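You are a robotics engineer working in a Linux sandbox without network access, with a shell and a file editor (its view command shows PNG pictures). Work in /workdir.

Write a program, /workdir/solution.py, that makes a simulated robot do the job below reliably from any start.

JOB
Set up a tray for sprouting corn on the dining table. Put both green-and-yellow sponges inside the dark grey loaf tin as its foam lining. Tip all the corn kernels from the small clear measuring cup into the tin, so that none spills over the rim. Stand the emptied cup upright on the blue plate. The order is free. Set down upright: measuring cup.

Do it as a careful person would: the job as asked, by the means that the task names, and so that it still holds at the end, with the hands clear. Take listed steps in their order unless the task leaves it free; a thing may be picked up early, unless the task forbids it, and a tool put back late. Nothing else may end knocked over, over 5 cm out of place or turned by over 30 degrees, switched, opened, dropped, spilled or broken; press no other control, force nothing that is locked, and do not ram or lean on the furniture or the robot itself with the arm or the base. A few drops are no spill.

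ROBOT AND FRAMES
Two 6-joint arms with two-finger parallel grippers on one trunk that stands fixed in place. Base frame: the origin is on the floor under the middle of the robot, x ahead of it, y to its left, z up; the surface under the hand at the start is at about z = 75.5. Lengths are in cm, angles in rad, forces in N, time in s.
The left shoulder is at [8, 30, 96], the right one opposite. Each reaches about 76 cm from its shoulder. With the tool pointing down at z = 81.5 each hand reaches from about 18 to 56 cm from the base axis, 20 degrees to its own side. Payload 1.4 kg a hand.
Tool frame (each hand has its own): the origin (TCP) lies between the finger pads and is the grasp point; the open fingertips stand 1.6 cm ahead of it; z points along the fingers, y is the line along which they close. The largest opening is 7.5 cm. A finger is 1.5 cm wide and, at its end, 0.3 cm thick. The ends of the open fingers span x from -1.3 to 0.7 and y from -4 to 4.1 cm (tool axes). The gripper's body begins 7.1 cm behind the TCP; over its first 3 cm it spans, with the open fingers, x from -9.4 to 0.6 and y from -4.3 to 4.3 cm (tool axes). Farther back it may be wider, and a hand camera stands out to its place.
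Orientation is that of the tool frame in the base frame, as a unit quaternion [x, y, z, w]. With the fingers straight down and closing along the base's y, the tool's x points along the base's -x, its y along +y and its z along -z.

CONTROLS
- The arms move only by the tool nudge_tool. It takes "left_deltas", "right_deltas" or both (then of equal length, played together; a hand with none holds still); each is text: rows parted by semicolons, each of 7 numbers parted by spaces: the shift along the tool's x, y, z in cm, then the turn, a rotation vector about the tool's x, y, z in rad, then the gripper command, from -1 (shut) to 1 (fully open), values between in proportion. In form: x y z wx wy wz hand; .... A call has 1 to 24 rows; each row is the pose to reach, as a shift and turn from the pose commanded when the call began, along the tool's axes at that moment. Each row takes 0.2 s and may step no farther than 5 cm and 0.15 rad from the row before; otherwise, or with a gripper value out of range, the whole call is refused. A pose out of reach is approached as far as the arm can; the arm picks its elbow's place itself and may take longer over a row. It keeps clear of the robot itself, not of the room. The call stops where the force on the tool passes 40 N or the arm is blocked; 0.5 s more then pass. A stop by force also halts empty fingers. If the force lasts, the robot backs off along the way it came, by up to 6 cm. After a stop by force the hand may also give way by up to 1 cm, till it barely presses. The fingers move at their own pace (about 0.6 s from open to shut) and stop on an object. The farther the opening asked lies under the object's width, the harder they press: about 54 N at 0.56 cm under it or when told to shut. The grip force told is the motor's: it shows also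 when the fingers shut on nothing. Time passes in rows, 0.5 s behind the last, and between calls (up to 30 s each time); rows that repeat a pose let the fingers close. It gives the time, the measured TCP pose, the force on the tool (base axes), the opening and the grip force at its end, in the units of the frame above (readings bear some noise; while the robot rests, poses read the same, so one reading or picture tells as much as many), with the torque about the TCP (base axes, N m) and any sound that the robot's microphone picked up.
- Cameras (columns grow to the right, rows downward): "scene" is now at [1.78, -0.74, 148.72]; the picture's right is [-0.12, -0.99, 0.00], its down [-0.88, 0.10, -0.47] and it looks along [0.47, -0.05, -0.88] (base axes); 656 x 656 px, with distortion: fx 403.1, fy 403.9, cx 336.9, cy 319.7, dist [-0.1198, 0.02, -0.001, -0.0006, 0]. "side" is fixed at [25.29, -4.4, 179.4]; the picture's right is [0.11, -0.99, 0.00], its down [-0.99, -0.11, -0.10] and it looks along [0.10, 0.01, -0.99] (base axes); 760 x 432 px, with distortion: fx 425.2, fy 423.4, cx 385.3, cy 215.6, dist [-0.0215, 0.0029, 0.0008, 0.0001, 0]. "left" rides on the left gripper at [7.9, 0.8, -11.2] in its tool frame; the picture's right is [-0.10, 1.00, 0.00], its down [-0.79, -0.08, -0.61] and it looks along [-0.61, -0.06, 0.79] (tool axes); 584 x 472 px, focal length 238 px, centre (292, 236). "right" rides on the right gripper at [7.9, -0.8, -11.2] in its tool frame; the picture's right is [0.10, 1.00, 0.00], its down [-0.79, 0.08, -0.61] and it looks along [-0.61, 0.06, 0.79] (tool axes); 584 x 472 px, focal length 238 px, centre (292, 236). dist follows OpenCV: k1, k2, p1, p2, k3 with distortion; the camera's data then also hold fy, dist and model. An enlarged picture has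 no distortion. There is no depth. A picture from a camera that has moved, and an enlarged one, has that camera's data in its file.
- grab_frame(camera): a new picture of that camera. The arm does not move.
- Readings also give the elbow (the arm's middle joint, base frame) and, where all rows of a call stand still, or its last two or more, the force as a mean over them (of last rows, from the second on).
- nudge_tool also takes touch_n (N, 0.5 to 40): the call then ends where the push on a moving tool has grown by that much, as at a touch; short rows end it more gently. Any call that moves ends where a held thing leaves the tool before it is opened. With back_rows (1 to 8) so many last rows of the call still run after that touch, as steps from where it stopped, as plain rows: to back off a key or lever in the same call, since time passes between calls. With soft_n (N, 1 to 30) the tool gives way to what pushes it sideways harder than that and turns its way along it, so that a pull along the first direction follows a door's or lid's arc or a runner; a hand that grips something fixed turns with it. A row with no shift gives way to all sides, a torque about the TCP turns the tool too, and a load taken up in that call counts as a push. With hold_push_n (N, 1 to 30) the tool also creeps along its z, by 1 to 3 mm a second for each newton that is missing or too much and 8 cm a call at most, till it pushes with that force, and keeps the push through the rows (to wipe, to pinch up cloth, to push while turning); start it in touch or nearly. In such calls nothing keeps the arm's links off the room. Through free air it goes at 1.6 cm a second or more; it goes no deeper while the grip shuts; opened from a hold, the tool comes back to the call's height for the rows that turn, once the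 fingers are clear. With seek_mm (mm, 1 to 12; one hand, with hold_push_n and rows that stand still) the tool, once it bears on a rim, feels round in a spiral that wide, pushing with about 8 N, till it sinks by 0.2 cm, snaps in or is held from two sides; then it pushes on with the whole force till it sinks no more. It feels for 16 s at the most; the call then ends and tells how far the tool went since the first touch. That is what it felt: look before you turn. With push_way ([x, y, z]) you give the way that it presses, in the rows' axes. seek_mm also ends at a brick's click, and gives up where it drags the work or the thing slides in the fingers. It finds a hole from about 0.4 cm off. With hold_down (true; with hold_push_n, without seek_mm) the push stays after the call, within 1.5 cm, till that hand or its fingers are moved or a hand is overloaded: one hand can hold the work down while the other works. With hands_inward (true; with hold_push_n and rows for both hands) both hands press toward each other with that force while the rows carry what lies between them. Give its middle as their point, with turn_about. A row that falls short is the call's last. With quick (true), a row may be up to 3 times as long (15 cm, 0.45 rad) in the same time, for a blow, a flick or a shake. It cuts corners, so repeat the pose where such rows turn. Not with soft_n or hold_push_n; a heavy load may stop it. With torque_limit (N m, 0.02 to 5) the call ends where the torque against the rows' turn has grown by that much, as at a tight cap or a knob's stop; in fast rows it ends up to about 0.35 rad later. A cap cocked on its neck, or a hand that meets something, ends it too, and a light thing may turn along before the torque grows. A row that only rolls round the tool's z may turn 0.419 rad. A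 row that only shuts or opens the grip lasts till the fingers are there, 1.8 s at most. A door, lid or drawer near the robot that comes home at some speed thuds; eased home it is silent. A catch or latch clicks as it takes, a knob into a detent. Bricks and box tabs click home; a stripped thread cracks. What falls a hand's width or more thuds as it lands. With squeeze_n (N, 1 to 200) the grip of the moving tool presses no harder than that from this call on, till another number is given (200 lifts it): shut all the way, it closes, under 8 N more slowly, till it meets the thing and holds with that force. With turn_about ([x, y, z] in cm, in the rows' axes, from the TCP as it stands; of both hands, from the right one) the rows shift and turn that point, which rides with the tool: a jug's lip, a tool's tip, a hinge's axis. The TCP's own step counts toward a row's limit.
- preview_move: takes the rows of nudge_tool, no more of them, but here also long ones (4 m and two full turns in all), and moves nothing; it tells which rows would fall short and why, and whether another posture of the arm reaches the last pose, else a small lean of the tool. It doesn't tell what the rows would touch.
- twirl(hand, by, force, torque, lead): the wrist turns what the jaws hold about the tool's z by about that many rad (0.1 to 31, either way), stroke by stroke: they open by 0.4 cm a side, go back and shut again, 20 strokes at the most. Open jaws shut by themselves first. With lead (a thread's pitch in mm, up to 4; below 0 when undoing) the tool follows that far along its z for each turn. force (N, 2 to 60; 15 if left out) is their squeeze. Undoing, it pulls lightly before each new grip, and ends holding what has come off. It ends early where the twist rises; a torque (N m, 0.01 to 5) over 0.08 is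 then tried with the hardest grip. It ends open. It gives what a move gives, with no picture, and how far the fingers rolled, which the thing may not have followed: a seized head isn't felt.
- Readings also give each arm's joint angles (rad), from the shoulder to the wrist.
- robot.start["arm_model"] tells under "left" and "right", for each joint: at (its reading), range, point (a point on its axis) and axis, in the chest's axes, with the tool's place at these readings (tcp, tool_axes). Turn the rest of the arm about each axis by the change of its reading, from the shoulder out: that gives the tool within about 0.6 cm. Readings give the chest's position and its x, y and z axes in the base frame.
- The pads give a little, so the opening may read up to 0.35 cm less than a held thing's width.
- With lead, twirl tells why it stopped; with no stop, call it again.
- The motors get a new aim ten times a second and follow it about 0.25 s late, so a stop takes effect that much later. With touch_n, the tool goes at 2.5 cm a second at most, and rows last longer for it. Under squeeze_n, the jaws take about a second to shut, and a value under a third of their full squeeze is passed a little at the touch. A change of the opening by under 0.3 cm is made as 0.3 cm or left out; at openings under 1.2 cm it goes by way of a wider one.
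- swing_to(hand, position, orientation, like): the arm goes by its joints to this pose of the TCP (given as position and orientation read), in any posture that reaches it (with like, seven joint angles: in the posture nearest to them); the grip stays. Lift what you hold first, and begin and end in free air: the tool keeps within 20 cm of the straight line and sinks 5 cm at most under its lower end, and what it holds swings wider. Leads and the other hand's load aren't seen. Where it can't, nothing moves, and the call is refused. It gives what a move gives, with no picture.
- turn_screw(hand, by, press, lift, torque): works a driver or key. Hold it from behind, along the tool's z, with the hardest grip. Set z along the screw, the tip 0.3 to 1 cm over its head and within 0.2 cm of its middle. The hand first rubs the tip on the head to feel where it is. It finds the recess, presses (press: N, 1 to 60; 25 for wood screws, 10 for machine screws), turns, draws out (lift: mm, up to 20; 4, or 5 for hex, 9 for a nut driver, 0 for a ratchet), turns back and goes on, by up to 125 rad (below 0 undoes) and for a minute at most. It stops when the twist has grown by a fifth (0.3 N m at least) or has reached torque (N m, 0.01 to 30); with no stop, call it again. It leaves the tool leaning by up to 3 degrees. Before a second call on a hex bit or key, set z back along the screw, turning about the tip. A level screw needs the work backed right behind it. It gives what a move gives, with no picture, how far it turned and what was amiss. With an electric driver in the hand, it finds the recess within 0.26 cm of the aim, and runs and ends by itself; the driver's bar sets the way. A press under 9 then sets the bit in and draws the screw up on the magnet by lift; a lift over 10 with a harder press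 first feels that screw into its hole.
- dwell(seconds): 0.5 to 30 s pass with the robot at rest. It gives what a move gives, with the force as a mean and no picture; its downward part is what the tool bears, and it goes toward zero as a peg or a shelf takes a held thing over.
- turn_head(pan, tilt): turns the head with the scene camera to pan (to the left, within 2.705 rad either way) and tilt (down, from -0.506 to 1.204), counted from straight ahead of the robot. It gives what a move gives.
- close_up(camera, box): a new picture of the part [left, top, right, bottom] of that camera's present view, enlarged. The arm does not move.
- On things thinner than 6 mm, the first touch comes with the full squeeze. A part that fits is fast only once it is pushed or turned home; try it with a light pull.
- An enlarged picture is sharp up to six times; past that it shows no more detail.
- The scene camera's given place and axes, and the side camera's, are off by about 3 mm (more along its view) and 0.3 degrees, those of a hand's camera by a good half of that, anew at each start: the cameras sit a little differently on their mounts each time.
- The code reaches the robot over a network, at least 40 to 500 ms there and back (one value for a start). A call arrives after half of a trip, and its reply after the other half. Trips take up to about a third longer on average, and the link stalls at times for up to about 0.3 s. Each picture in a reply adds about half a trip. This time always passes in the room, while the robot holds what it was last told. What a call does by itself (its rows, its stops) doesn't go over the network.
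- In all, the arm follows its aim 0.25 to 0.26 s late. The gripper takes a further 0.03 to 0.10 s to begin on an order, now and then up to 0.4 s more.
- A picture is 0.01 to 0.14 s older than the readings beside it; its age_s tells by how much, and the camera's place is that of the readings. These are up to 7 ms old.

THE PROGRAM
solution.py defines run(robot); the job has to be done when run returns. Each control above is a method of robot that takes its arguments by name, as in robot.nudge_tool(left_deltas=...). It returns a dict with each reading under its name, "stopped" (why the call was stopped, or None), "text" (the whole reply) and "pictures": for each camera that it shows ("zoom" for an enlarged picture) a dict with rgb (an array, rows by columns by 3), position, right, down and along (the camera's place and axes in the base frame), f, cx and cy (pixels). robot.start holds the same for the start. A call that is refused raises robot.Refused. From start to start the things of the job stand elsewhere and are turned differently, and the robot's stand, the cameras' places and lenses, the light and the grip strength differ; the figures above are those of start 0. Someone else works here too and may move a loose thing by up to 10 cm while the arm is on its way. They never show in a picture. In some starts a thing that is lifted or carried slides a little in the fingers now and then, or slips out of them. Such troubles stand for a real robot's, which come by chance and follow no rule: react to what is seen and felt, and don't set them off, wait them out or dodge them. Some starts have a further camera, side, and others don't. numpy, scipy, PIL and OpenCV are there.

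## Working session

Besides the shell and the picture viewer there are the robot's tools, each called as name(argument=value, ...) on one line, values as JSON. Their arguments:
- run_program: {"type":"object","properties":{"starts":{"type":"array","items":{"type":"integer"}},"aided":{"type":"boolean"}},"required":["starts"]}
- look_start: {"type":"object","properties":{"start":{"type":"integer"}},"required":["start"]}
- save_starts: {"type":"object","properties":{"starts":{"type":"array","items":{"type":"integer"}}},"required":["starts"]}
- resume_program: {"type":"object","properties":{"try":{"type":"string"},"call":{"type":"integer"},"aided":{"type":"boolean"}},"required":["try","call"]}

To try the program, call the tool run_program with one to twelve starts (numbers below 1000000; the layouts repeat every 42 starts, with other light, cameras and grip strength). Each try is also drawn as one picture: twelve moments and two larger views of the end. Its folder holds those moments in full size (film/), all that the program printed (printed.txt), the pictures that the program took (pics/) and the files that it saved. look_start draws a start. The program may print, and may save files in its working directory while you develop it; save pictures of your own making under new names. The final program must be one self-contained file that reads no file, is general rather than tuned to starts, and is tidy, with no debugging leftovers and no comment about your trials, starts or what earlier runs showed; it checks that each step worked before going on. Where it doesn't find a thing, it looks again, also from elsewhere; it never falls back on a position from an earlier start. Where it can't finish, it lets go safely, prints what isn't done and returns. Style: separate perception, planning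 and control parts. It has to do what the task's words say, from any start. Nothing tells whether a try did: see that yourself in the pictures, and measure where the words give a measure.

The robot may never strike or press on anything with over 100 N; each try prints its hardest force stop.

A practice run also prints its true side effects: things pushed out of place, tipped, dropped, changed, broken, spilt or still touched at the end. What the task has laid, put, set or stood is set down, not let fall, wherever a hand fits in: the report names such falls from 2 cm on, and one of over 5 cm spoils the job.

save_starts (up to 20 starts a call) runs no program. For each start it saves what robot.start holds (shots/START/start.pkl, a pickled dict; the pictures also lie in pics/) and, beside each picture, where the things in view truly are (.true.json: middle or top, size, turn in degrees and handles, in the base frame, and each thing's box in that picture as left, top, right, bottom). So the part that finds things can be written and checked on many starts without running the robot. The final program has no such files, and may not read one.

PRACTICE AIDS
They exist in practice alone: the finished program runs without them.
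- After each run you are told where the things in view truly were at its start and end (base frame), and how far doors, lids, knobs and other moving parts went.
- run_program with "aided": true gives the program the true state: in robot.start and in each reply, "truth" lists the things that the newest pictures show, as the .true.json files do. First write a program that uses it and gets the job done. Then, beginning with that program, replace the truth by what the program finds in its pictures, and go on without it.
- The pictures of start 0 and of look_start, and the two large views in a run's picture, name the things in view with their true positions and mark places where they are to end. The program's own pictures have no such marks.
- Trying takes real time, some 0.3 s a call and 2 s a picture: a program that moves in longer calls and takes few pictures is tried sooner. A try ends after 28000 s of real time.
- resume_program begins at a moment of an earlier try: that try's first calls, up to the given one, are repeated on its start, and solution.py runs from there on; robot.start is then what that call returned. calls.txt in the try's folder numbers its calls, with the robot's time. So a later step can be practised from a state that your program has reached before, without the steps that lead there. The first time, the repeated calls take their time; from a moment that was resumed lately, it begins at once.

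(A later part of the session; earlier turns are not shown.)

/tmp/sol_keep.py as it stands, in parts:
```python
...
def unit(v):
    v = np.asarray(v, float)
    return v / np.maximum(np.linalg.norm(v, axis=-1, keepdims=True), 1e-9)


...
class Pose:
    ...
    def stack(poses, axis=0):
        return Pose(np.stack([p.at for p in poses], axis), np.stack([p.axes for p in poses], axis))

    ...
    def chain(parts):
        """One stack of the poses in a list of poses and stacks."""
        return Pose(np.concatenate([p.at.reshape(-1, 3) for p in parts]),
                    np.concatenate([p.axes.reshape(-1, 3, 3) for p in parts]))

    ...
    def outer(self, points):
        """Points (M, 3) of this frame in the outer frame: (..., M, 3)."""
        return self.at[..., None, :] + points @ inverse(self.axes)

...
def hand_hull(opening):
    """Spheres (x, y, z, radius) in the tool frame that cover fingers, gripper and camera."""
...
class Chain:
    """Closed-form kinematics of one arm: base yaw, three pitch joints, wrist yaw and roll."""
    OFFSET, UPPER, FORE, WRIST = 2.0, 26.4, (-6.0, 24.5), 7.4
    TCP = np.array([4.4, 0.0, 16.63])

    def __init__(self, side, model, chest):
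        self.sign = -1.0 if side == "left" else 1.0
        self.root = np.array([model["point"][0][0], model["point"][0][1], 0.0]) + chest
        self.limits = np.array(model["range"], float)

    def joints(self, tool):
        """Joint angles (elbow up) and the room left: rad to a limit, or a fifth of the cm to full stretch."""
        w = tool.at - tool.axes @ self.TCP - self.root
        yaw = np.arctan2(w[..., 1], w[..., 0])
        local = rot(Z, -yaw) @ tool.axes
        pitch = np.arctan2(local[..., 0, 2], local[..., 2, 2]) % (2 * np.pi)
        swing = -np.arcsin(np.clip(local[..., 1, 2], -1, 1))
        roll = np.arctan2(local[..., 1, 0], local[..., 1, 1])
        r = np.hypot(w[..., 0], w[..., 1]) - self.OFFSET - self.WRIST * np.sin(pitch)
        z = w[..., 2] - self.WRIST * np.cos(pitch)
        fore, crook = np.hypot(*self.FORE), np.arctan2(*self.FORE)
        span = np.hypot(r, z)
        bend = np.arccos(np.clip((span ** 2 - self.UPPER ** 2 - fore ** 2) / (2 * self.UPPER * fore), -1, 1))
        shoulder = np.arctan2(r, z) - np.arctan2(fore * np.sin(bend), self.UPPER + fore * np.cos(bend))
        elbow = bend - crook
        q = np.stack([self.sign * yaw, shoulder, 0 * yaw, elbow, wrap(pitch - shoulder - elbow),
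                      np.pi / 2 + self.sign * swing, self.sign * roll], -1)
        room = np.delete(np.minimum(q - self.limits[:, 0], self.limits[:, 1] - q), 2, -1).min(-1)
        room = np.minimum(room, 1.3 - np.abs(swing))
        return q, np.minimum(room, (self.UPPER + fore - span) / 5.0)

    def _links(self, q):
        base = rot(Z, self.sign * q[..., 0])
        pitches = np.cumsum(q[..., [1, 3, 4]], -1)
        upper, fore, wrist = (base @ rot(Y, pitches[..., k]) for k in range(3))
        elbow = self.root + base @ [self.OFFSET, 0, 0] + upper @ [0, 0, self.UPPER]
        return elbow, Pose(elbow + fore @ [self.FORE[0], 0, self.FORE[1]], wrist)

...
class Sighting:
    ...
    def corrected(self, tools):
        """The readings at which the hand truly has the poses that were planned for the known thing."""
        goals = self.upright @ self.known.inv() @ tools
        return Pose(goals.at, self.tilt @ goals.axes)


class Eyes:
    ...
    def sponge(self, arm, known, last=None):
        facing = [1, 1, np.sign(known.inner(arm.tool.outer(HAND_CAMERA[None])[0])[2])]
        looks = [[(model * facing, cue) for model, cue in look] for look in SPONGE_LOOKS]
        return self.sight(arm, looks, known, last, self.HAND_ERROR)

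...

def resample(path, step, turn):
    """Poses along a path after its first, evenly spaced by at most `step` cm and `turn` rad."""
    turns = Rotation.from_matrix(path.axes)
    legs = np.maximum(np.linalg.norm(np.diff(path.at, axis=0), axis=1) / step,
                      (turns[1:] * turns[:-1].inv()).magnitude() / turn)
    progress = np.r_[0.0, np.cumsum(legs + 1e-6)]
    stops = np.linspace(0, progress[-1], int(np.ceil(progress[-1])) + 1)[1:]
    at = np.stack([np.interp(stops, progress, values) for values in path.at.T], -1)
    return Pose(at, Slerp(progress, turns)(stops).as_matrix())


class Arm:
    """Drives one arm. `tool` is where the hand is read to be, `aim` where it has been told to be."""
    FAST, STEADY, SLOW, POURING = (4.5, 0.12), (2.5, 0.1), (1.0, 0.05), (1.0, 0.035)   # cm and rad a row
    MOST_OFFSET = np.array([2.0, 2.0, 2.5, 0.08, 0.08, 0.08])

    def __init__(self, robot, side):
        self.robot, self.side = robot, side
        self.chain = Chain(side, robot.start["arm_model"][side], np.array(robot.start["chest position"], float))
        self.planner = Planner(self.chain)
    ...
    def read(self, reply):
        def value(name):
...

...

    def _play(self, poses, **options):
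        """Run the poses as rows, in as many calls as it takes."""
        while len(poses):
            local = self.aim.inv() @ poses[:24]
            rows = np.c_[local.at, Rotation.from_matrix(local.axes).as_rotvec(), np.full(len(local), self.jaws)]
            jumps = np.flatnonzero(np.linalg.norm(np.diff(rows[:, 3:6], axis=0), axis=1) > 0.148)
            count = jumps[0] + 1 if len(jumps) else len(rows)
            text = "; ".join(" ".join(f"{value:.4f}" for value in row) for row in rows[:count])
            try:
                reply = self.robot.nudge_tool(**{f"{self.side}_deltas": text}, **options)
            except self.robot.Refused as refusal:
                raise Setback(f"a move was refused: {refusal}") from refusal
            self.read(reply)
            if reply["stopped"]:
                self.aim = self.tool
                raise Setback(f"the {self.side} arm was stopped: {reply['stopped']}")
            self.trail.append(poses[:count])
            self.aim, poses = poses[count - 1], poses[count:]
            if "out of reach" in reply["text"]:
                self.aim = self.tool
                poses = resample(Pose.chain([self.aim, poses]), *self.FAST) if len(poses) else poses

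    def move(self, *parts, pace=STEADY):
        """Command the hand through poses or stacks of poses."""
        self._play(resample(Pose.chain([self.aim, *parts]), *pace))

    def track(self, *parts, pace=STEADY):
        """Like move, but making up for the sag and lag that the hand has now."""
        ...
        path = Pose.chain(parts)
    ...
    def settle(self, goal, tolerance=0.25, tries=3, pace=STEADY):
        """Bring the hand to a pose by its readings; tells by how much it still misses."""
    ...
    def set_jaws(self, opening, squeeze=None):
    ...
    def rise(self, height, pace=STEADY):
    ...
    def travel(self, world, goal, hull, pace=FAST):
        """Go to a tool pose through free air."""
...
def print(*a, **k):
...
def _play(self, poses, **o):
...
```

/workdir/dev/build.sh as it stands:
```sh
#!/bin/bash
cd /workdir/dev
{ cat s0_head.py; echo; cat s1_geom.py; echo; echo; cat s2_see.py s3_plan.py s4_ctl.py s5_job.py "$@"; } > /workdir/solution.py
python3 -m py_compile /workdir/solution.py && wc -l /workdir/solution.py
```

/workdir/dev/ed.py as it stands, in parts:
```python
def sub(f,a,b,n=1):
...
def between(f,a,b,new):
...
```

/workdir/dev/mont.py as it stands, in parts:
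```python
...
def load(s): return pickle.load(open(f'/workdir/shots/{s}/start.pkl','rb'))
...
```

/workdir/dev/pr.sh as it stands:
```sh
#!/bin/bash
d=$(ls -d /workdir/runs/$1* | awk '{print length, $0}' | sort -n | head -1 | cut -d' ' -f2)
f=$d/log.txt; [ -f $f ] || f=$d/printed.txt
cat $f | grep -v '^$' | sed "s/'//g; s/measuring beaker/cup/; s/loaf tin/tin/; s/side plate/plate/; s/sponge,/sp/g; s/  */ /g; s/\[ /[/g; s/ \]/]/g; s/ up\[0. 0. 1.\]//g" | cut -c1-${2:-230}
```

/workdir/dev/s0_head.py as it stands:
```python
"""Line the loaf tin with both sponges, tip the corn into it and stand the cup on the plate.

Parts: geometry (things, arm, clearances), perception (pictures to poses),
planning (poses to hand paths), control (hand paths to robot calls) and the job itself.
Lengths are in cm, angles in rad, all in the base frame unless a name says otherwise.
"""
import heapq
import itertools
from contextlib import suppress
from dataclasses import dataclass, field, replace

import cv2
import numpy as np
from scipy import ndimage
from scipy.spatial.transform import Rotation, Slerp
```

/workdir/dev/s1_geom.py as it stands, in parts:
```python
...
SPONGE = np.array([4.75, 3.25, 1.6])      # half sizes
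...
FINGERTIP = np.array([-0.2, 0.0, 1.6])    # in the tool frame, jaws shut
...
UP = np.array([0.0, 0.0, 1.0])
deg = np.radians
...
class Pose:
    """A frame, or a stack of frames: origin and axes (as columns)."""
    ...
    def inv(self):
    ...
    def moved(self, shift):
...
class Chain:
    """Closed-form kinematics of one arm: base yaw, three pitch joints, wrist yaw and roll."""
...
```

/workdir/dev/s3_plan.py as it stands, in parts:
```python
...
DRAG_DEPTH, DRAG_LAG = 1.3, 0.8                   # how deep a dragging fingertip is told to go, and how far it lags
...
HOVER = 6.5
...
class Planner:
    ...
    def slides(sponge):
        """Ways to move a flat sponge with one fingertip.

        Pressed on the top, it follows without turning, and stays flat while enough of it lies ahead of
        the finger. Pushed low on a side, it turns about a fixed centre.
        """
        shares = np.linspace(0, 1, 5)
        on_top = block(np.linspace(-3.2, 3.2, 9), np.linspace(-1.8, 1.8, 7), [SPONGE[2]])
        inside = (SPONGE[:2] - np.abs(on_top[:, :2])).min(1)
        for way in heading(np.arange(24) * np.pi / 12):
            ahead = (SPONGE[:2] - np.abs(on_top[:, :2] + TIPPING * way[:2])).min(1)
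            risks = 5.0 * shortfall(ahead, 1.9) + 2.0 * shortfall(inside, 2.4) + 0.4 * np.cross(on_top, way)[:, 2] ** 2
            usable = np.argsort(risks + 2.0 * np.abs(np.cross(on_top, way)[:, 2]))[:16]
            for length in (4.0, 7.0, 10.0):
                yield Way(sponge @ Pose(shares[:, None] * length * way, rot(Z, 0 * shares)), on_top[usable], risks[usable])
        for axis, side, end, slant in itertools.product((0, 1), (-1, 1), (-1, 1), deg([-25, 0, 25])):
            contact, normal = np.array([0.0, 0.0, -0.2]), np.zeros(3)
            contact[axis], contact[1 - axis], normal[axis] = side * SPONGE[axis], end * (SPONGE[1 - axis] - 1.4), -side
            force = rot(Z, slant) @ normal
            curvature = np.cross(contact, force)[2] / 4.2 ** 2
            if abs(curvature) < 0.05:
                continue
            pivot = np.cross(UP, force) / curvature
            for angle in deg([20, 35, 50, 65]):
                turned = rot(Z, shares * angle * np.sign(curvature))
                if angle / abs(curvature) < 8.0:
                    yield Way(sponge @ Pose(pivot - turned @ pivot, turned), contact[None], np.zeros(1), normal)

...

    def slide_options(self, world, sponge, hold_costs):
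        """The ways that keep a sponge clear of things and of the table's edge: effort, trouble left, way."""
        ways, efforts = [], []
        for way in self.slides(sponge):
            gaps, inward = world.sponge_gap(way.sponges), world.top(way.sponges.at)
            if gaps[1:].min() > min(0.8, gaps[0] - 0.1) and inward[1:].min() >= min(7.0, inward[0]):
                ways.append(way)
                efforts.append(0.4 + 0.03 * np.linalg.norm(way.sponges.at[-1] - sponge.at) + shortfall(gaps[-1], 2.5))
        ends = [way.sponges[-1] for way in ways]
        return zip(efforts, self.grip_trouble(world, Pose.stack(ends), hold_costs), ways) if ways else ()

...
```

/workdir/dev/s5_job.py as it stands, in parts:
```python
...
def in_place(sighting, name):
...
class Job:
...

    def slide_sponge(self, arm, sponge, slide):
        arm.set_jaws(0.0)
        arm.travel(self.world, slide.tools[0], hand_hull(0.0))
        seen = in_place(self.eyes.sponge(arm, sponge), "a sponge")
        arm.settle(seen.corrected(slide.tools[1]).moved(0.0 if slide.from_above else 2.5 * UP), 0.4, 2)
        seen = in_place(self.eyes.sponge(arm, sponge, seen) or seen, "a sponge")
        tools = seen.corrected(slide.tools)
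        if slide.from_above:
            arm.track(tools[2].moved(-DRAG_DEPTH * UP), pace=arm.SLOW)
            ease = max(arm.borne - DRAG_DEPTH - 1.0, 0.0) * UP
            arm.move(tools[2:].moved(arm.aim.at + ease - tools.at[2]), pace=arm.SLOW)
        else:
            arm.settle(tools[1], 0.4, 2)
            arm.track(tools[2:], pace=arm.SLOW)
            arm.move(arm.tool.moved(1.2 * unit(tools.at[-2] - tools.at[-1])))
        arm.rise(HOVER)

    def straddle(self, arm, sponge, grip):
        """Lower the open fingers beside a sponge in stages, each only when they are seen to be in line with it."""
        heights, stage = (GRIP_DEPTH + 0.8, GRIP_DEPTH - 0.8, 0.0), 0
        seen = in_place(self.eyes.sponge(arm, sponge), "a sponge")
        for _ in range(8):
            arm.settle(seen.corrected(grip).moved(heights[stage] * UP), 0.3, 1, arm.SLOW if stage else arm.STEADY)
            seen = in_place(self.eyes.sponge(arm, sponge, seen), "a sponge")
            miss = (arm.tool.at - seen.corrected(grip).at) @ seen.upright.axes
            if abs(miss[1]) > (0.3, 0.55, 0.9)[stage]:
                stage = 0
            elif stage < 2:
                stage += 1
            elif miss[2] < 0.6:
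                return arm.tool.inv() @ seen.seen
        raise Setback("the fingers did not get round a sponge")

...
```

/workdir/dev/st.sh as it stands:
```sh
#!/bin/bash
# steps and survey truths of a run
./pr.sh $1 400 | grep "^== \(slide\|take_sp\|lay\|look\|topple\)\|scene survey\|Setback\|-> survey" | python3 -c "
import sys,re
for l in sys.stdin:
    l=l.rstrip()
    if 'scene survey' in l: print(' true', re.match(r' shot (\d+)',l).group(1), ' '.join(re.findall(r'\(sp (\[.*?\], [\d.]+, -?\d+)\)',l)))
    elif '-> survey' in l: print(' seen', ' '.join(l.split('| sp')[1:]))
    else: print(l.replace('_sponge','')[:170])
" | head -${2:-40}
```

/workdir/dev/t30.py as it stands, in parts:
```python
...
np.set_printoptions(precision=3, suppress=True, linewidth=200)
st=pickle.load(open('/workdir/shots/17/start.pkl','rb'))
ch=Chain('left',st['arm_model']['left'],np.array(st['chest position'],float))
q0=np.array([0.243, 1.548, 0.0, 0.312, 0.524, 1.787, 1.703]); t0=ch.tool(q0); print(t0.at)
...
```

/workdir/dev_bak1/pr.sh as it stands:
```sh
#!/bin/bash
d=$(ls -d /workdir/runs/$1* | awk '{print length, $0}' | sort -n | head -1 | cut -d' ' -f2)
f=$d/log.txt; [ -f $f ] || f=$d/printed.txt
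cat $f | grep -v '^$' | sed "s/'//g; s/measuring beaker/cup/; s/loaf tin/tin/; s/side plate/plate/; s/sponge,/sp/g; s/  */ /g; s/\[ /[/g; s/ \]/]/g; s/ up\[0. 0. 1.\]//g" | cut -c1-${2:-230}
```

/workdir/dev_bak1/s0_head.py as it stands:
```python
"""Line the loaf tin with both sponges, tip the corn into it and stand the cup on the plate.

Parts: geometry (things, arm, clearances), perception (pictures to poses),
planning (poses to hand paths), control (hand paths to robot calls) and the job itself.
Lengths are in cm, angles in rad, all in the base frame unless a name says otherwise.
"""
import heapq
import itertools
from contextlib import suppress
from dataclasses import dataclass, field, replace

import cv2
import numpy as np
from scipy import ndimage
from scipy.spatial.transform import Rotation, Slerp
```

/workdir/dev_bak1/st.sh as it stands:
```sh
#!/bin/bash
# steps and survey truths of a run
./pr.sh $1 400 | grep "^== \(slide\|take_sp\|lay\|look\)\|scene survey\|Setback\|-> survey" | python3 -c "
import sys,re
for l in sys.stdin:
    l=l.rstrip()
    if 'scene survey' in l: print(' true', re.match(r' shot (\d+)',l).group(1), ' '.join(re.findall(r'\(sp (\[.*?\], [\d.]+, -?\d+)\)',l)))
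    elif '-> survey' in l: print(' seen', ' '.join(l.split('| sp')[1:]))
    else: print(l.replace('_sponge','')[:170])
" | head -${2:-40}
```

resume_program(try="019_start17", call=80)

```text
start 17: the program ran to its end; ended at 121 s after 18 calls; force stops 0; side effects: none; picture: runs/023_start17/film.png
truly, at the start (base frame, cm): sponge middle [47.4, 3.0, 77.1]; loaf tin middle [60.9, -4.7, 79.0], turned 52.0 degrees; sponge middle [73.7, 13.3, 77.1]; measuring beaker middle [50.9, -25.2, 79.3], turned -86.0 degrees; side plate middle [29.9, -11.5, 76.6], turned -141.0 degrees; salt shaker middle [59.3, -32.0, 81.5], turned -135.0 degrees; pepper shaker middle [62.9, -35.6, 81.5], turned -135.0 degrees; serving turntable middle [68.6, -26.2, 77.7], turned to -0.0 degrees (shut 0.0, open 360.0)
truly, at the end (base frame, cm): sponge middle [63.4, -1.5, 78.1]; loaf tin middle [60.9, -4.7, 79.0], turned 52.0 degrees; sponge middle [75.6, 11.9, 77.1]; measuring beaker middle [50.9, -25.2, 79.3], turned -86.0 degrees; side plate middle [29.9, -11.5, 76.6], turned -141.0 degrees; juice glass middle [88.4, 10.6, 80.0], turned -135.0 degrees; serving turntable middle [68.6, -26.2, 77.7], turned to -0.0 degrees (shut 0.0, open 360.0)
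truly, parts that move: serving turntable turns from 0 (shut) to 360 (open) degrees: -0 at the start, -0 to -0 on the way, -0 at the end
116.2 [74.68, 12.33, 77.92] [1.548, 0.312, 0.524] [5.1, -2.1, -2.9] [0.04, 0.13, 0.04]
117.2 [73.77, 12.74, 79.73] [1.299, 0.789, 0.243] [6.7, -1.7, -2.2] [0.03, -0.07, 0.06]
[64.97  4.51 86.63] [ 0.624  0.636 -0.454]
[64.97  4.5  87.41] [ 0.627  0.636 -0.45 ]
[65.16  4.46 88.13] [ 0.636  0.633 -0.442]
[65.14  4.45 87.96] [ 0.634  0.634 -0.443]
[65.11  4.48 88.02] [ 0.635  0.631 -0.446]
[65.19  4.45 88.73] [ 0.64   0.628 -0.442]
[65.22  4.45 88.89] [ 0.642  0.628 -0.441]
[65.06  4.5  88.35] [ 0.633  0.63  -0.45 ]
[64.91  4.54 87.69] [ 0.626  0.631 -0.457]
[64.78  4.55 87.1 ] [ 0.621  0.632 -0.462]
[64.79  4.55 87.13] [ 0.622  0.632 -0.462]
[64.8   4.55 87.15] [ 0.622  0.632 -0.462]
[64.79  4.55 87.13] [ 0.622  0.632 -0.462]
[64.79  4.55 87.12] [ 0.622  0.632 -0.462]
[64.79  4.55 87.13] [ 0.622  0.632 -0.462]
[64.79  4.56 87.12] [ 0.622  0.632 -0.462]
121.3 [73.78, 12.68, 80.87] [1.272, 0.801, 0.248] [-14.4, 2.5, 2.1] [-0.06, -0.11, 0.01]
```

```bash
cd /workdir/runs/023_start17; python3 -c "
from PIL import Image
ims=[Image.open(f'z{k}.png').resize((467,378)) for k in (0,2,4,6,8,12)]
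im=Image.new('RGB',(467*3,378*2))
for k,a in enumerate(ims): im.paste(a,(k%3*467,k//3*378))
im.save('/tmp/a.png')"; cp /tmp/sol_keep.py /workdir/solution.py
```

```text
(no output)
```

View /tmp/a.png

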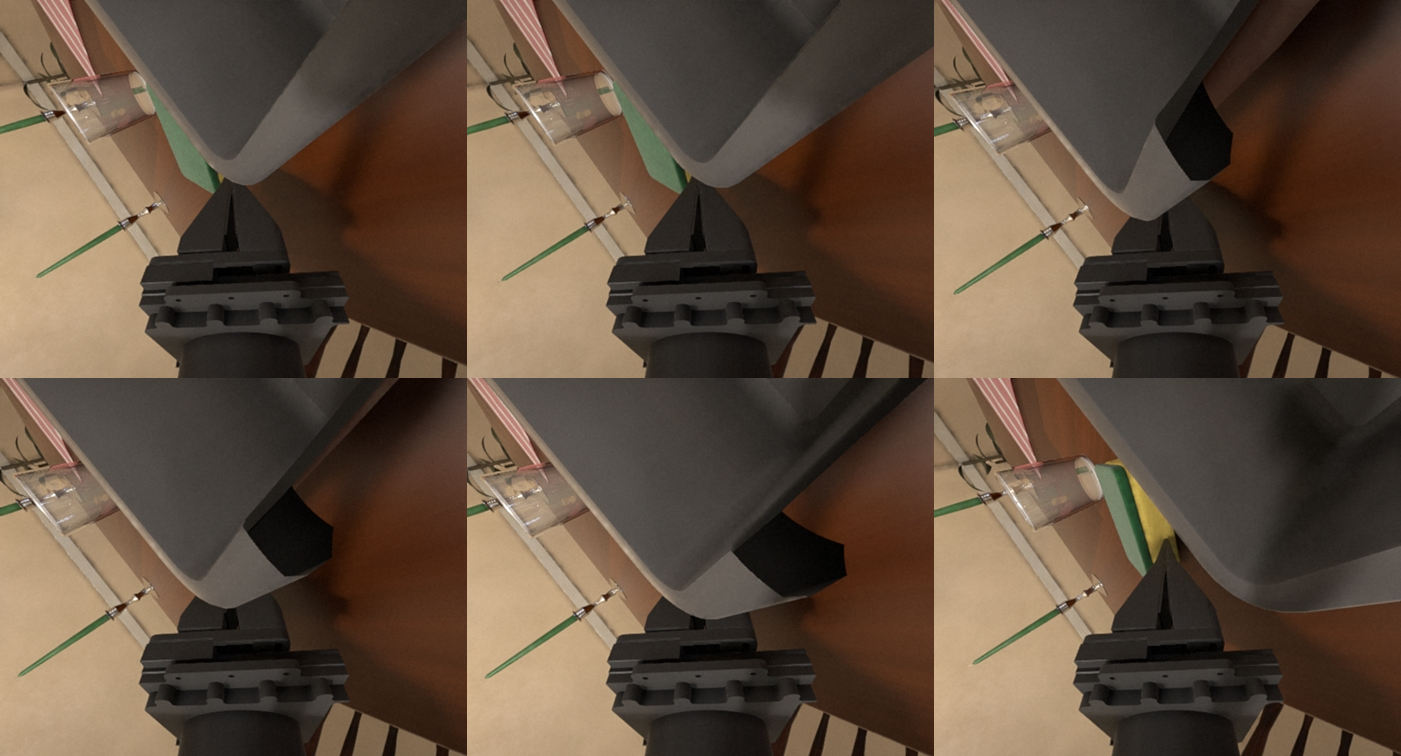

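```bash
cd /workdir; cat dev/s0_head.py dev/s1_geom.py > solution.py; cat >> solution.py <<'E'

import pickle
R = Rotation
def run(robot):
    r = robot.start
    model = dict(point=[[POINT0]], range=[[-2.583,3.019],[-1.536,2.059],[0,0],[0.035,3.054],[-1.536,1.536],[0.035,3.107],[-2.059,2.059]])
    ch = Chain('left', model, np.array([-0.02, 0.01, 96.0]))
    def tool(r): return Pose(np.array(r['left_position']), R.from_quat(r['left_orientation']).as_matrix())
    aim = [tool(r)]
    def show(r):
        print(r['time'], r['left_position'], 'off', np.round(tool(r).at - aim[0].at, 2), [r['left_joint angles'][k] for k in (1,3,4)], r['left_ft_force'], 'reach' in r['text'], r['stopped'])
    def play(p):
        l = aim[0].inv() @ p
        rows = np.c_[l.at, R.from_matrix(l.axes).as_rotvec(), -np.ones(len(l))]
        r = robot.nudge_tool(left_deltas='; '.join(' '.join('%.4f' % v for v in row) for row in rows)); aim[0] = p[-1]; show(r); return r
    show(r)
    q0 = np.array(r['left_joint angles'])
    q1 = q0 + [0, -0.2, 0, 0.08, 0, 0, 0]
    play(ch.tool(np.linspace(q0, q1, 9)[1:]))
    play(aim[0].moved(np.array([-0.93, 0.36, 0]) * np.array([[0.9], [1.8]])))
    for j in range(6):
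        p = robot.grab_frame(camera='left')['pictures']['left']; print(np.round(p['position'], 2), p.get('age_s'))
    show(robot.dwell(seconds=0.5))
E
python3 - <<'E'
import pickle
st=pickle.load(open('/workdir/shots/17/start.pkl','rb'))
p=st['arm_model']['left']['point'][0]
s=open('/workdir/solution.py').read().replace('[POINT0]',repr([float(x) for x in p])); open('/workdir/solution.py','w').write(s)
E
```

```text
(no output)
```

resume_program(try="019_start17", call=80)

```text
start 17: the program ran to its end; ended at 122 s after 9 calls; force stops 0; side effects: none; picture: runs/024_start17/film.png
truly, at the start (base frame, cm): sponge middle [47.4, 3.0, 77.1]; loaf tin middle [60.9, -4.7, 79.0], turned 52.0 degrees; sponge middle [73.7, 13.3, 77.1]; measuring beaker middle [50.9, -25.2, 79.3], turned -86.0 degrees; side plate middle [29.9, -11.5, 76.6], turned -141.0 degrees; salt shaker middle [59.3, -32.0, 81.5], turned -135.0 degrees; pepper shaker middle [62.9, -35.6, 81.5], turned -135.0 degrees; serving turntable middle [68.6, -26.2, 77.7], turned to -0.0 degrees (shut 0.0, open 360.0)
truly, at the end (base frame, cm): sponge middle [63.4, -1.5, 78.1]; loaf tin middle [60.9, -4.7, 79.0], turned 52.0 degrees; sponge middle [75.2, 12.1, 77.1]; measuring beaker middle [50.9, -25.2, 79.3], turned -86.0 degrees; side plate middle [29.9, -11.5, 76.6], turned -141.0 degrees; juice glass middle [88.4, 10.6, 80.0], turned -135.0 degrees; serving turntable middle [68.6, -26.2, 77.7], turned to -0.0 degrees (shut 0.0, open 360.0)
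truly, parts that move: serving turntable turns from 0 (shut) to 360 (open) degrees: -0 at the start, -0 to -0 on the way, -0 at the end
116.2 [74.68, 12.33, 77.92] off [0. 0. 0.] [1.548, 0.312, 0.524] [5.1, -2.1, -2.9] True None
118.4 [75.9, 12.02, 88.63] off [0.02 0.05 0.27] [1.328, 0.422, 0.506] [-7.0, 2.0, -0.4] False None
119.4 [74.6, 12.56, 90.41] off [ 0.4  -0.06  2.05] [1.115, 0.81, 0.286] [-1.1, -0.5, -1.2] False None
[65.04  4.53 96.41] 0.048
[65.    4.52 97.39] 0.049
[65.07  4.5  97.81] 0.043
[65.05  4.5  97.29] 0.047
[64.89  4.55 96.39] 0.041
[64.75  4.55 96.02] 0.055
121.6 [74.41, 12.6, 90.97] off [ 0.21 -0.02  2.61] [1.1, 0.82, 0.295] [-13.0, 1.9, -0.9] False None
```

```bash
cd /workdir/dev; cp /tmp/sol_keep.py ../solution.py; cat ed.py; python3 - <<'E'
from ed import *
sub('s1_geom.py', '''    OFFSET, UPPER, FORE, WRIST = 2.0, 26.4, (-6.0, 24.5), 7.4
''', '''    OFFSET, UPPER, FORE, WRIST = 2.0, 26.4, (-6.0, 24.5), 7.4
    SLACK = 0.35              # kept short of full stretch, where the joints race
''')
sub('s1_geom.py', '''        bend = np.arccos(np.clip((span ** 2 - self.UPPER ** 2 - fore ** 2) / (2 * self.UPPER * fore), -1, 1))
''', '''        used = np.minimum(span, self.UPPER + fore - self.SLACK)
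        bend = np.arccos(np.clip((used ** 2 - self.UPPER ** 2 - fore ** 2) / (2 * self.UPPER * fore), -1, 1))
''')
sub('s1_geom.py', '''    def _links(self, q):
''', '''    def attainable(self, tools):
        """The joint angles that come nearest to the tool poses."""
        return np.clip(self.joints(tools)[0], *(self.limits * 0.99).T)

    def _links(self, q):
''')
between('s4_ctl.py', 'def resample(', 'class Arm:', '''def legs(path, step, turn):
    """The lengths of a path's legs, in rows of at most `step` cm and `turn` rad."""
    turns = Rotation.from_matrix(path.axes)
    return np.maximum(np.linalg.norm(np.diff(path.at, axis=0), axis=1) / step, (turns[1:] * turns[:-1].inv()).magnitude() / turn)


def poses_along(path, lengths, shares):
    """The poses at the given shares of a path whose legs have these lengths."""
    progress = np.r_[0.0, np.cumsum(lengths + 1e-6)]
    stops = np.minimum(shares, 1.0) * progress[-1]
    at = np.stack([np.interp(stops, progress, values) for values in path.at.T], -1)
    return Pose(at, Slerp(progress, Rotation.from_matrix(path.axes))(stops).as_matrix())


def rows_along(chain, path, step, turn):
    """Poses along a path, one for each row: within reach, with no joint racing, and eased at both ends."""
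    lengths = legs(path, step, turn)
    q = chain.attainable(poses_along(path, lengths, np.linspace(0, 1, 2 + int(8 * lengths.sum()))))
    path = chain.tool(q)
    lengths = np.maximum(legs(path, step, turn), np.abs(np.diff(q, axis=0)).max(1) / (1.3 * turn))
    rows = np.arange(np.ceil(lengths.sum() + 1.6))
    speeds = np.minimum(np.minimum(rows, rows[::-1]) + 1, 2.5)
    return poses_along(path, lengths, np.cumsum(speeds) / speeds.sum())


''')
sub('s4_ctl.py', '''            if "out of reach" in reply["text"]:
                self.aim = self.tool
                poses = resample(Pose.chain([self.aim, poses]), *self.FAST) if len(poses) else poses
''', '')
sub('s4_ctl.py', "self._play(resample(Pose.chain([self.aim, *parts]), *pace))", "self._play(rows_along(self.chain, Pose.chain([self.aim, *parts]), *pace))")
E
grep -n "limits" s*.py; cat t16.py | head -50
```

```text
def sub(f,a,b,n=1):
    s=open(f).read(); assert s.count(a)>=1,(f,a); assert n!=1 or s.count(a)==1,(f,a,s.count(a)); open(f,'w').write(s.replace(a,b))
def between(f,a,b,new):
    s=open(f).read(); i=s.index(a); j=s.index(b,i); open(f,'w').write(s[:i]+new+s[j:])
s1_geom.py:179:        self.limits = np.array(model["range"], float)
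s1_geom.py:199:        room = np.delete(np.minimum(q - self.limits[:, 0], self.limits[:, 1] - q), 2, -1).min(-1)
s1_geom.py:205:        return np.clip(self.joints(tools)[0], *(self.limits * 0.99).T)
from offline import *
PL=planners()
for s in (map(int,sys.argv[1:]) if len(sys.argv)>1 else range(42)):
    w=truth_world(things(s)); o=[]
    for n in range(8):
        loose=sorted([p for p in w.sponges if not w.in_tin(p)],key=lambda s:min(p.distance(s.at) for p in PL.values()))
        if not loose: break
        t0=time.time()
        for sp in loose:
            side,plan=sponge_plan(PL,w,sp,0.3+0.5*sum('carry' not in x for x in o))
            if plan is not None: break
        if plan is None: o.append('STUCK'); break
        if isinstance(plan,Slide):
            w.sponges=(plan.end,)+w.without(sp).sponges
            o.append(f"{side[0]} {'drag' if plan.from_above else 'push'} {(plan.end.at-sp.at)[:2].round()} {np.degrees(wrap(plan.end.yaw-sp.yaw)):.0f} ({time.time()-t0:.1f}s)")
        else:
            held=plan.inv()@sp; w=w.without(sp); tool=lining_pose(PL,side,w,held)
            if tool is None: o.append('NO LAY'); break
            end=tool@held; loc=w.tin.inv()@end
            hc=(lambda r:(r[1][:,None]+r[2][side]).min(0))(lining_costs(PL,w)); o.append(f"{side[0]} carry {PL[side].best_grip(w,sp,hc)[0]:.1f}/{hc.min():.1f} tilt{np.degrees(np.arccos(-plan.axes[2,2])):.0f} u{loc.at[0]:.0f} yaw{np.degrees(wrap(loc.yaw,np.pi)):.0f} z{loc.at[2]:.1f} ({time.time()-t0:.1f}s)")
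            w.sponges=w.sponges+(levelled(end,TABLE+2.3),)
    print(s,' | '.join(o),flush=True)
```

```bash
cd /workdir/dev; python3 - <<'E'
from ed import *
sub('s3_plan.py', "end * (SPONGE[1 - axis] - 1.4), -side", "end * (SPONGE[1 - axis] - 2.1), -side")
sub('s3_plan.py', "contact[None], np.zeros(1), normal)", "contact[None], np.full(1, 0.8), normal)")
sub('s3_plan.py', '''    def slide_options(self''', '''    def within_reach(self, tools):
        """The tool poses, each pitched about its fingertip by as little as keeps the arm off full stretch."""
        tips = tools.outer(FINGERTIP[None])
        across = unit(np.cross(tips - self.chain.root, UP))
        turns = Rotation.from_rotvec((across * deg(np.arange(7.0))[:, None]).reshape(-1, 3)).as_matrix()
        axes = turns.reshape(len(tools), -1, 3, 3) @ tools.axes[:, None]
        options = Pose(tips - axes @ FINGERTIP, axes)
        return options[np.arange(len(tools)), np.minimum(self.chain.joints(options)[1], 0.2).argmax(1)]

    def slide_options(self''')
between('s5_job.py', '    def slide_sponge(', '    def straddle(', '''    def slide_sponge(self, arm, sponge, slide):
        def sighted(last):
            seen = in_place(self.eyes.sponge(arm, sponge, last) or last, "a sponge")
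            return seen, arm.planner.within_reach(seen.corrected(slide.tools))

        arm.set_jaws(0.0)
        arm.travel(self.world, slide.tools[0], hand_hull(0.0))
        seen, tools = sighted(None)
        arm.settle(tools[1].moved(0.0 if slide.from_above else 2.5 * UP), 0.4, 2)
        seen, tools = sighted(seen)
        if slide.from_above:
            for _ in range(3):
                arm.track(tools[2].moved(-DRAG_DEPTH * UP), pace=arm.SLOW)
                seen, tools = sighted(seen)
                if arm.tool.at[2] < tools.at[2, 2] - 0.1 or arm.borne > 2.0:
                    break
            ease = max(arm.borne - DRAG_DEPTH - 1.0, 0.0) * UP
            arm.move(tools[2:].moved(arm.aim.at + ease - tools.at[2]), pace=arm.SLOW)
        else:
            arm.settle(tools[1], 0.4, 2, arm.SLOW)
            seen, tools = sighted(seen)
            for part in (tools[1:4], tools[4:]):
                arm.track(part, pace=arm.SLOW)
            arm.move(arm.tool.moved(1.2 * unit(tools.at[-2] - tools.at[-1])))
        arm.rise(HOVER)

''')
E
./build.sh d_aid.py; cat offline.py | head -30; (for g in "0 1 3 5 6 8" "10 12 15 17 18 21" "23 24 25 26 27 28" "33 34 36 38 40"; do python3 t16.py $g > /tmp/t16_${g%% *}.txt & done; wait); cat /tmp/t16_{0,10,23,33}.txt | sed 's/ ([0-9.]*s)//g; s/ tilt/ t/g; s/ yaw/ y/g' | cut -c1-200
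```

```text
1899 /workdir/solution.py
import sys,time,pickle
src=''.join(open(f'/workdir/dev/{n}.py').read() for n in ('s0_head','s1_geom','s2_see','s3_plan'))
exec(compile(src,'all','exec'))
from mont import load
from tab2 import things,spyaw
np.set_printoptions(precision=2,suppress=True,linewidth=200)
def truth_world(th):
    w=World(); sp=[]; cyl=[]
    for t in th:
        c=t['centre']; n=t['name']
        if n=='loaf tin': w.tin=Pose.flat(c[0],c[1],TABLE,deg(t['yaw']))
        elif n=='side plate': w.plate=Pose.flat(c[0],c[1],TABLE)
        elif n=='measuring beaker': w.cup=Pose.flat(c[0],c[1],t['foot_top_z'][0])
        elif n=='sponge': sp.append(Pose.flat(c[0],c[1],c[2],spyaw(t)[0]))
        elif n=='serving turntable': cyl.append((c[0],c[1],13.2,78.3)); tt=np.array(c)
        else:
            cyl.append((c[0],c[1],t['size'][0]/2,t['foot_top_z'][1]))
            if n=='salt shaker': ty=deg(t['yaw'])
    w.sponges=tuple(sp)
    # room frame from the turntable: table edges
    ty={0:deg(-135),1:deg(-90),2:deg(-180)}[0 if -35<tt[1]<0 else 1 if tt[1]>0 else 2]
    fr=Pose.flat(tt[0],tt[1],TABLE,ty+np.pi/2)
    g=fr@Pose.flat(-12,40,0); cyl.append((g.at[0],g.at[1],3.3,84.5))
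    corner=np.array([0,-90,TABLE]); P=np.stack(np.meshgrid(np.arange(120),np.arange(200),np.arange(20),indexing='ij'),-1)+corner
    d=np.min([box_distance(np.stack([np.hypot(P[...,0]-x,P[...,1]-y),P[...,2]-z+20],-1),[r,20]) for x,y,r,z in cyl],0)
    w.clutter=Field(d,corner)
    L=fr.inner(P[:,:,0].astype(float)); w.top=Field(np.minimum(L[...,0]+44,L[...,1]+35),corner[:2])
    return w
def planners():
    m=load(0)['arm_model']; return {s:Planner(Chain(s,m[s],np.array([0,0,96.]))) for s in('left','right')}
0 r carry 1.9/1.8 t35 u4 y90 z2.5 | l drag [-7.  2.] 0 | l drag [-2. 10.] 0 | l carry 3.1/0.9 t50 u-5 y-90 z2.8
1 r carry 1.9/1.8 t30 u4 y-90 z2.5 | l drag [-9.  3.] 0 | l carry 1.3/0.9 t45 u-5 y90 z2.5
3 r carry 8.3/7.5 t45 u4 y90 z2.5 | l drag [-9.  4.] 0 | l carry 7.1/6.0 t50 u-4 y-90 z3.8
5 r push [ 1. -3.] 35 | r carry 3.1/3.0 t35 u4 y-90 z2.5 | r drag [-6. -8.] 0 | r drag [-3. -3.] 0 | r carry 2.5/1.9 t35 u-5 y0 z3.4
6 l carry 1.8/1.8 t30 u4 y90 z2.5 | l drag [-7.  7.] 0 | l drag [-6. -3.] 0 | l carry 1.1/0.8 t45 u-5 y90 z2.5
8 r carry 1.9/1.8 t35 u4 y90 z2.5 | l drag [-5.  5.] 0 | l carry 1.1/0.9 t45 u-5 y90 z2.5
10 l carry 1.9/1.8 t40 u4 y-90 z2.5 | l push [-1. -3.] 35 | l drag [-6.  8.] 0 | l carry 1.7/0.9 t45 u-5 y-90 z2.5
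12 l carry 1.9/1.8 t40 u4 y-90 z2.5 | l push [ 0. -6.] 65 | l drag [-7.  7.] 0 | l carry 1.8/0.9 t50 u-5 y90 z3.1
15 l carry 1.8/1.8 t30 u4 y-90 z2.5 | l carry 1.4/0.9 t45 u-5 y90 z2.5
17 r carry 2.5/2.2 t40 u-4 y-90 z2.5 | l push [-2. -3.] 35 | l drag [-8.  5.] 0 | l carry 2.6/1.4 t50 u4 y-90 z2.8
18 l carry 8.5/8.3 t50 u-4 y89 z4.2 | l drag [-9.  4.] 0 | l push [2. 4.] -50 | l carry 3.8/2.0 t50 u5 y-90 z3.8
21 r carry 1.9/1.8 t35 u4 y90 z2.5 | l drag [-7.  7.] 0 | l carry 2.3/0.9 t45 u-4 y90 z3.1
23 l carry 1.9/1.8 t40 u4 y-90 z2.5 | l drag [-10.   2.] 0 | l carry 1.1/0.9 t45 u-5 y-90 z2.5
24 r carry 4.2/3.0 t25 u-4 y-90 z2.8 | r drag [-9. -4.] 0 | r drag [-1. -7.] 0 | r carry 4.4/0.8 t51 u6 y-90 z3.1
25 r push [ 1. -3.] 35 | r carry 3.1/3.0 t35 u4 y-90 z2.5 | r push [1. 3.] -35 | r drag [-9. -4.] 0 | r carry 3.3/1.9 t40 u-5 y0 z3.3
26 l carry 2.7/2.5 t40 u4 y90 z2.5 | l drag [-9.  4.] 0 | l carry 2.1/1.7 t50 u-4 y-90 z3.2
27 l carry 1.9/1.8 t40 u-4 y-90 z2.5 | l drag [-10.   1.] 0 | l carry 1.1/0.9 t45 u5 y-90 z2.5
28 l carry 1.9/1.8 t40 u4 y90 z2.5 | l drag [-5.  9.] 0 | l carry 1.2/0.9 t45 u-5 y-90 z2.5
33 l carry 1.9/1.8 t35 u4 y90 z2.5 | l drag [-6.  8.] 0 | l drag [-7.  1.] 0 | l carry 1.1/0.9 t40 u-5 y-90 z2.5
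34 r carry 3.1/3.0 t40 u4 y-90 z2.5 | r drag [-10.  -2.] 0 | r push [ 3. -0.] -35 | r drag [-4.  2.] 0 | r carry 2.9/1.9 t40 u-5 y0 z3.4
36 r carry 3.0/3.0 t20 u4 y-90 z2.5 | r drag [ 0. -4.] 0 | r carry 2.8/1.9 t40 u-5 y0 z3.4
38 l carry 1.9/1.8 t40 u4 y90 z2.5 | l drag [-7.  7.] 0 | l carry 1.1/0.9 t45 u-5 y90 z2.5
40 r carry 2.8/2.7 t40 u4 y90 z2.5 | l drag [-8.  6.] 0 | l drag [-6.  4.] 0 | l carry 2.8/1.8 t50 u-4 y-90 z3.1
```

run_program(starts=[17], aided=true)

```text
start 17: the program ran to its end; ended at 241 s after 160 calls; force stops 0; side effects: none; picture: runs/025_start17/film.png
truly, at the start (base frame, cm): sponge middle [47.4, 3.0, 77.1]; loaf tin middle [60.9, -4.7, 79.0], turned 52.0 degrees; sponge middle [73.7, 13.3, 77.1]; measuring beaker middle [50.9, -25.2, 79.3], turned -86.0 degrees; side plate middle [29.9, -11.5, 76.6], turned -141.0 degrees; salt shaker middle [59.3, -32.0, 81.5], turned -135.0 degrees; pepper shaker middle [62.9, -35.6, 81.5], turned -135.0 degrees; serving turntable middle [68.6, -26.2, 77.7], turned to -0.0 degrees (shut 0.0, open 360.0)
truly, at the end (base frame, cm): sponge middle [63.6, -1.3, 78.1]; loaf tin middle [60.9, -4.7, 79.0], turned 52.0 degrees; sponge middle [57.9, -8.5, 78.0]; measuring beaker middle [29.2, -11.8, 79.8], turned -57.0 degrees; side plate middle [29.9, -11.5, 76.6], turned -141.0 degrees
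truly, parts that move: serving turntable turns from 0 (shut) to 360 (open) degrees: -0 at the start, -0 to -0 on the way, -0 at the end
take lay release slide slide take lay release take_cup pour stand_cup
```

```bash
cd /workdir/dev; ./st.sh 025 20; ./pr.sh 025 250 | grep -v "shot\|fits" | awk '/== slide/{n++} /== take_sp/{if(n>0)n=9} n>=1 && n<=2' | grep -v survey | cut -c1-190; grep -c TEXT ../runs/025*/log.txt
```

```text
 true 3 [47.4, 3.0, 77.1], 78.7, 38 [73.7, 13.3, 77.1], 78.7, 67
 seen  [73.64 13.4 77.1] yaw68   [47.42 3.03 77.1] yaw38
== take ([47.42 3.03 77.1] yaw38, [47.42 3.03 78.31] yaw-142 up[0.51 0.39 -0.77])
== lay ([0.84 0. 1.46] yaw-180 up[-0.62 0. -0.79])
 true 24 [63.6, -1.3, 78.1], 80.1, -39 [73.7, 13.3, 77.1], 78.7, 67
 seen  [73.64 13.4 77.1] yaw68   [64.26 -1.33 77.66] yaw144 up[-0.04 -0.05 1.]
== slide ([73.64 13.4 77.1] yaw68, Slide above=False from [73.11 18.44 77.92] to [67.33 12.72 77.92] end [71.81 8.86 77.1] yaw118)
 true 31 [63.6, -1.3, 78.1], 80.1, -39 [72.7, 9.9, 77.1], 78.7, 132
 seen  [72.7 9.98 77.1] yaw132   [64.26 -1.33 77.66] yaw145 up[-0.04 -0.05 1.]
== slide ([72.7 9.98 77.1] yaw132, Slide above=True from [72.53 8.85 79.72] to [65.24 16.82 79.72] end [65.95 17.36 77.1] yaw132)
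 true 38 [63.6, -1.3, 78.1], 80.1, -39 [67.2, 17.4, 77.1], 78.7, 131
 seen  [67.14 17.45 77.1] yaw131   [64.26 -1.33 77.65] yaw145 up[-0.04 -0.05 1.]
== take ([67.14 17.45 77.1] yaw131, [67.14 17.45 78.26] yaw131 up[0.47 -0.53 -0.71])
== lay ([1.8 0. 1.52] yaw0 up[-0.72 0. -0.7])
 true 53 [63.6, -1.3, 78.1], 80.1, -39 [57.9, -8.5, 78.0], 79.6, 142
 seen  [58.27 -8.55 77.78] yaw142 up[-0. -0.06 1.]   [64.26 -1.33 77.66] yaw145 up[-0.04 -0.05 1.]
 true 65 [63.6, -1.3, 78.1], 80.1, -39 [57.9, -8.5, 78.0], 79.6, 142
 seen  [64.26 -1.33 77.65] yaw144 up[-0.04 -0.04 1.]   [58.3 -8.53 77.74] yaw142 up[-0.01 -0.05 1.]
== slide_sponge ([73.64 13.4 77.1] yaw68, Slide above=False from [73.11 18.44 77.92] to [67.33 12.72 77.92] end [71.81 8.86 77.1] yaw118)
 t64.9 left n1 at[27.32 44.64 133.18] off[-0.13 -0.03 0.1] [0.1 -0.2 -0.3] F[-0.3 0. 1.7] w0.0 gf40.7 room0.64
 t71.7 left n28 at[73.86 20.36 83.26] off[0. 0.06 0.84] [0. -0.4 0.] F[0.4 -0.2 0.] w0.0 gf40.1 room0.33
 -> sponge (0.1s) seen [73.18 13.37 76.47] yaw66 up[0.05 -0.02 1.] upright [73.55 13.24 76.57] shift [-0.09 -0.16 -0.53] moved False
 t73.4 left n3 at[74.13 20.18 80.24] off[0.21 0.1 1.24] [-0.1 -0.7 0.5] F[4.7 0.8 0.5] w0.0 gf40.4 room0.19
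 t74.4 left n2 at[73.94 20.19 79.43] off[0.23 0.15 0.83] [-0. -0.5 0.6] F[-1.8 0.2 1.8] w0.0 gf40.1 room0.20
 -> sponge (0.1s) seen [73.35 13.3 76.4] yaw67 up[0.06 -0.02 1.] upright [73.51 13.25 76.49] shift [-0.12 -0.15 -0.61] moved False
 t76.2 left n4 at[73.76 20.15 77.19] off[0.12 0.15 0.75] [0.2 -0. 0.3] F[-4.5 0.6 2.2] w0.0 gf40.8 room0.20
 -> sponge (0.1s) seen [73.45 13.25 76.28] yaw67 up[0.05 -0.01 1.] upright [73.49 13.24 76.35] shift [-0.14 -0.16 -0.75] moved False
 t78.9 left n9 at[71.05 17.59 75.79] off[-0.01 0.31 -0.62] [0.1 0.3 0.1] F[10.7 0.4 -4.7] w0.0 gf39.9 room0.65
 t81.3 left n9 at[66.96 12.62 76.88] off[-0.22 0.2 -0.9] [0. 1.2 -0.4] F[5.5 0. -1.2] w0.0 gf40.2 room0.69
 t82.5 left n3 at[67.52 13.41 77.29] off[-0. -0.27 0.41] [0.1 -0.5 0.2] F[-10.1 0.9 2.7] w0.0 gf40.3 room0.71
 t84.1 left n5 at[67.36 13.35 82.74] off[-0.16 -0.06 -1.05] [0.1 0.8 -0.] F[7.8 -1.1 -2.6] w0.0 gf40.8 room0.71
 t90.8 left n27 at[27.48 44.72 133.25] off[0.03 0.05 0.17] [-0. -0.4 0.4] F[-0.3 0.8 1.7] w0.0 gf39.8 room0.64
== slide_sponge ([72.7 9.98 77.1] yaw132, Slide above=True from [72.53 8.85 79.72] to [65.24 16.82 79.72] end [65.95 17.36 77.1] yaw132)
 t102.8 left n29 at[72.51 8.98 86.56] off[-0.02 0.13 0.84] [0. -0.5 -0.1] F[-12.9 3.1 -0.2] w0.0 gf40.1 room0.39
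 -> sponge (0.2s) seen [72.56 10. 76.11] yaw130 up[0.05 0. 1.] upright [73.06 10.05 76.13] shift [0.36 0.07 -0.97] moved False
 t104.8 left n5 at[73.11 8.55 80.78] off[0.25 -0.26 1.38] [-0.3 -0.8 0.2] F[-4.7 -0.2 2.] w0.0 gf40.2 room0.18
 t105.8 left n2 at[72.74 8.86 79.94] off[0.16 -0.33 1.08] [-0.5 -0.9 0.3] F[7.3 -1.3 1.] w0.0 gf40.3 room0.22
 -> sponge (0.1s) None
 t107.7 left n5 at[73.16 8.78 78.29] off[0.48 -0.49 1.93] [-0.5 -1.8 -0.1] F[-16.4 4.2 5.] w0.0 gf40.7 room0.18
 -> sponge (0.2s) None
 t111.9 left n16 at[66.94 16.53 78.14] off[1.18 -1.03 1.78] [-1.4 -3.7 -0.6] F[4.3 -2.1 0.1] w0.0 gf39.8 room0.66
 t113.5 left n5 at[66.59 16.43 83.5] off[-0.35 -0.1 -1.14] [0.2 0.9 -0.3] F[-0.3 0.2 -2.8] w0.0 gf40.3 room0.65
 t120.2 left n27 at[27.43 44.76 133.07] off[-0.02 0.09 -0.01] [-0.3 0.1 0.4] F[2. -2.5 -4.] w0.0 gf39.4 room0.64
0
```

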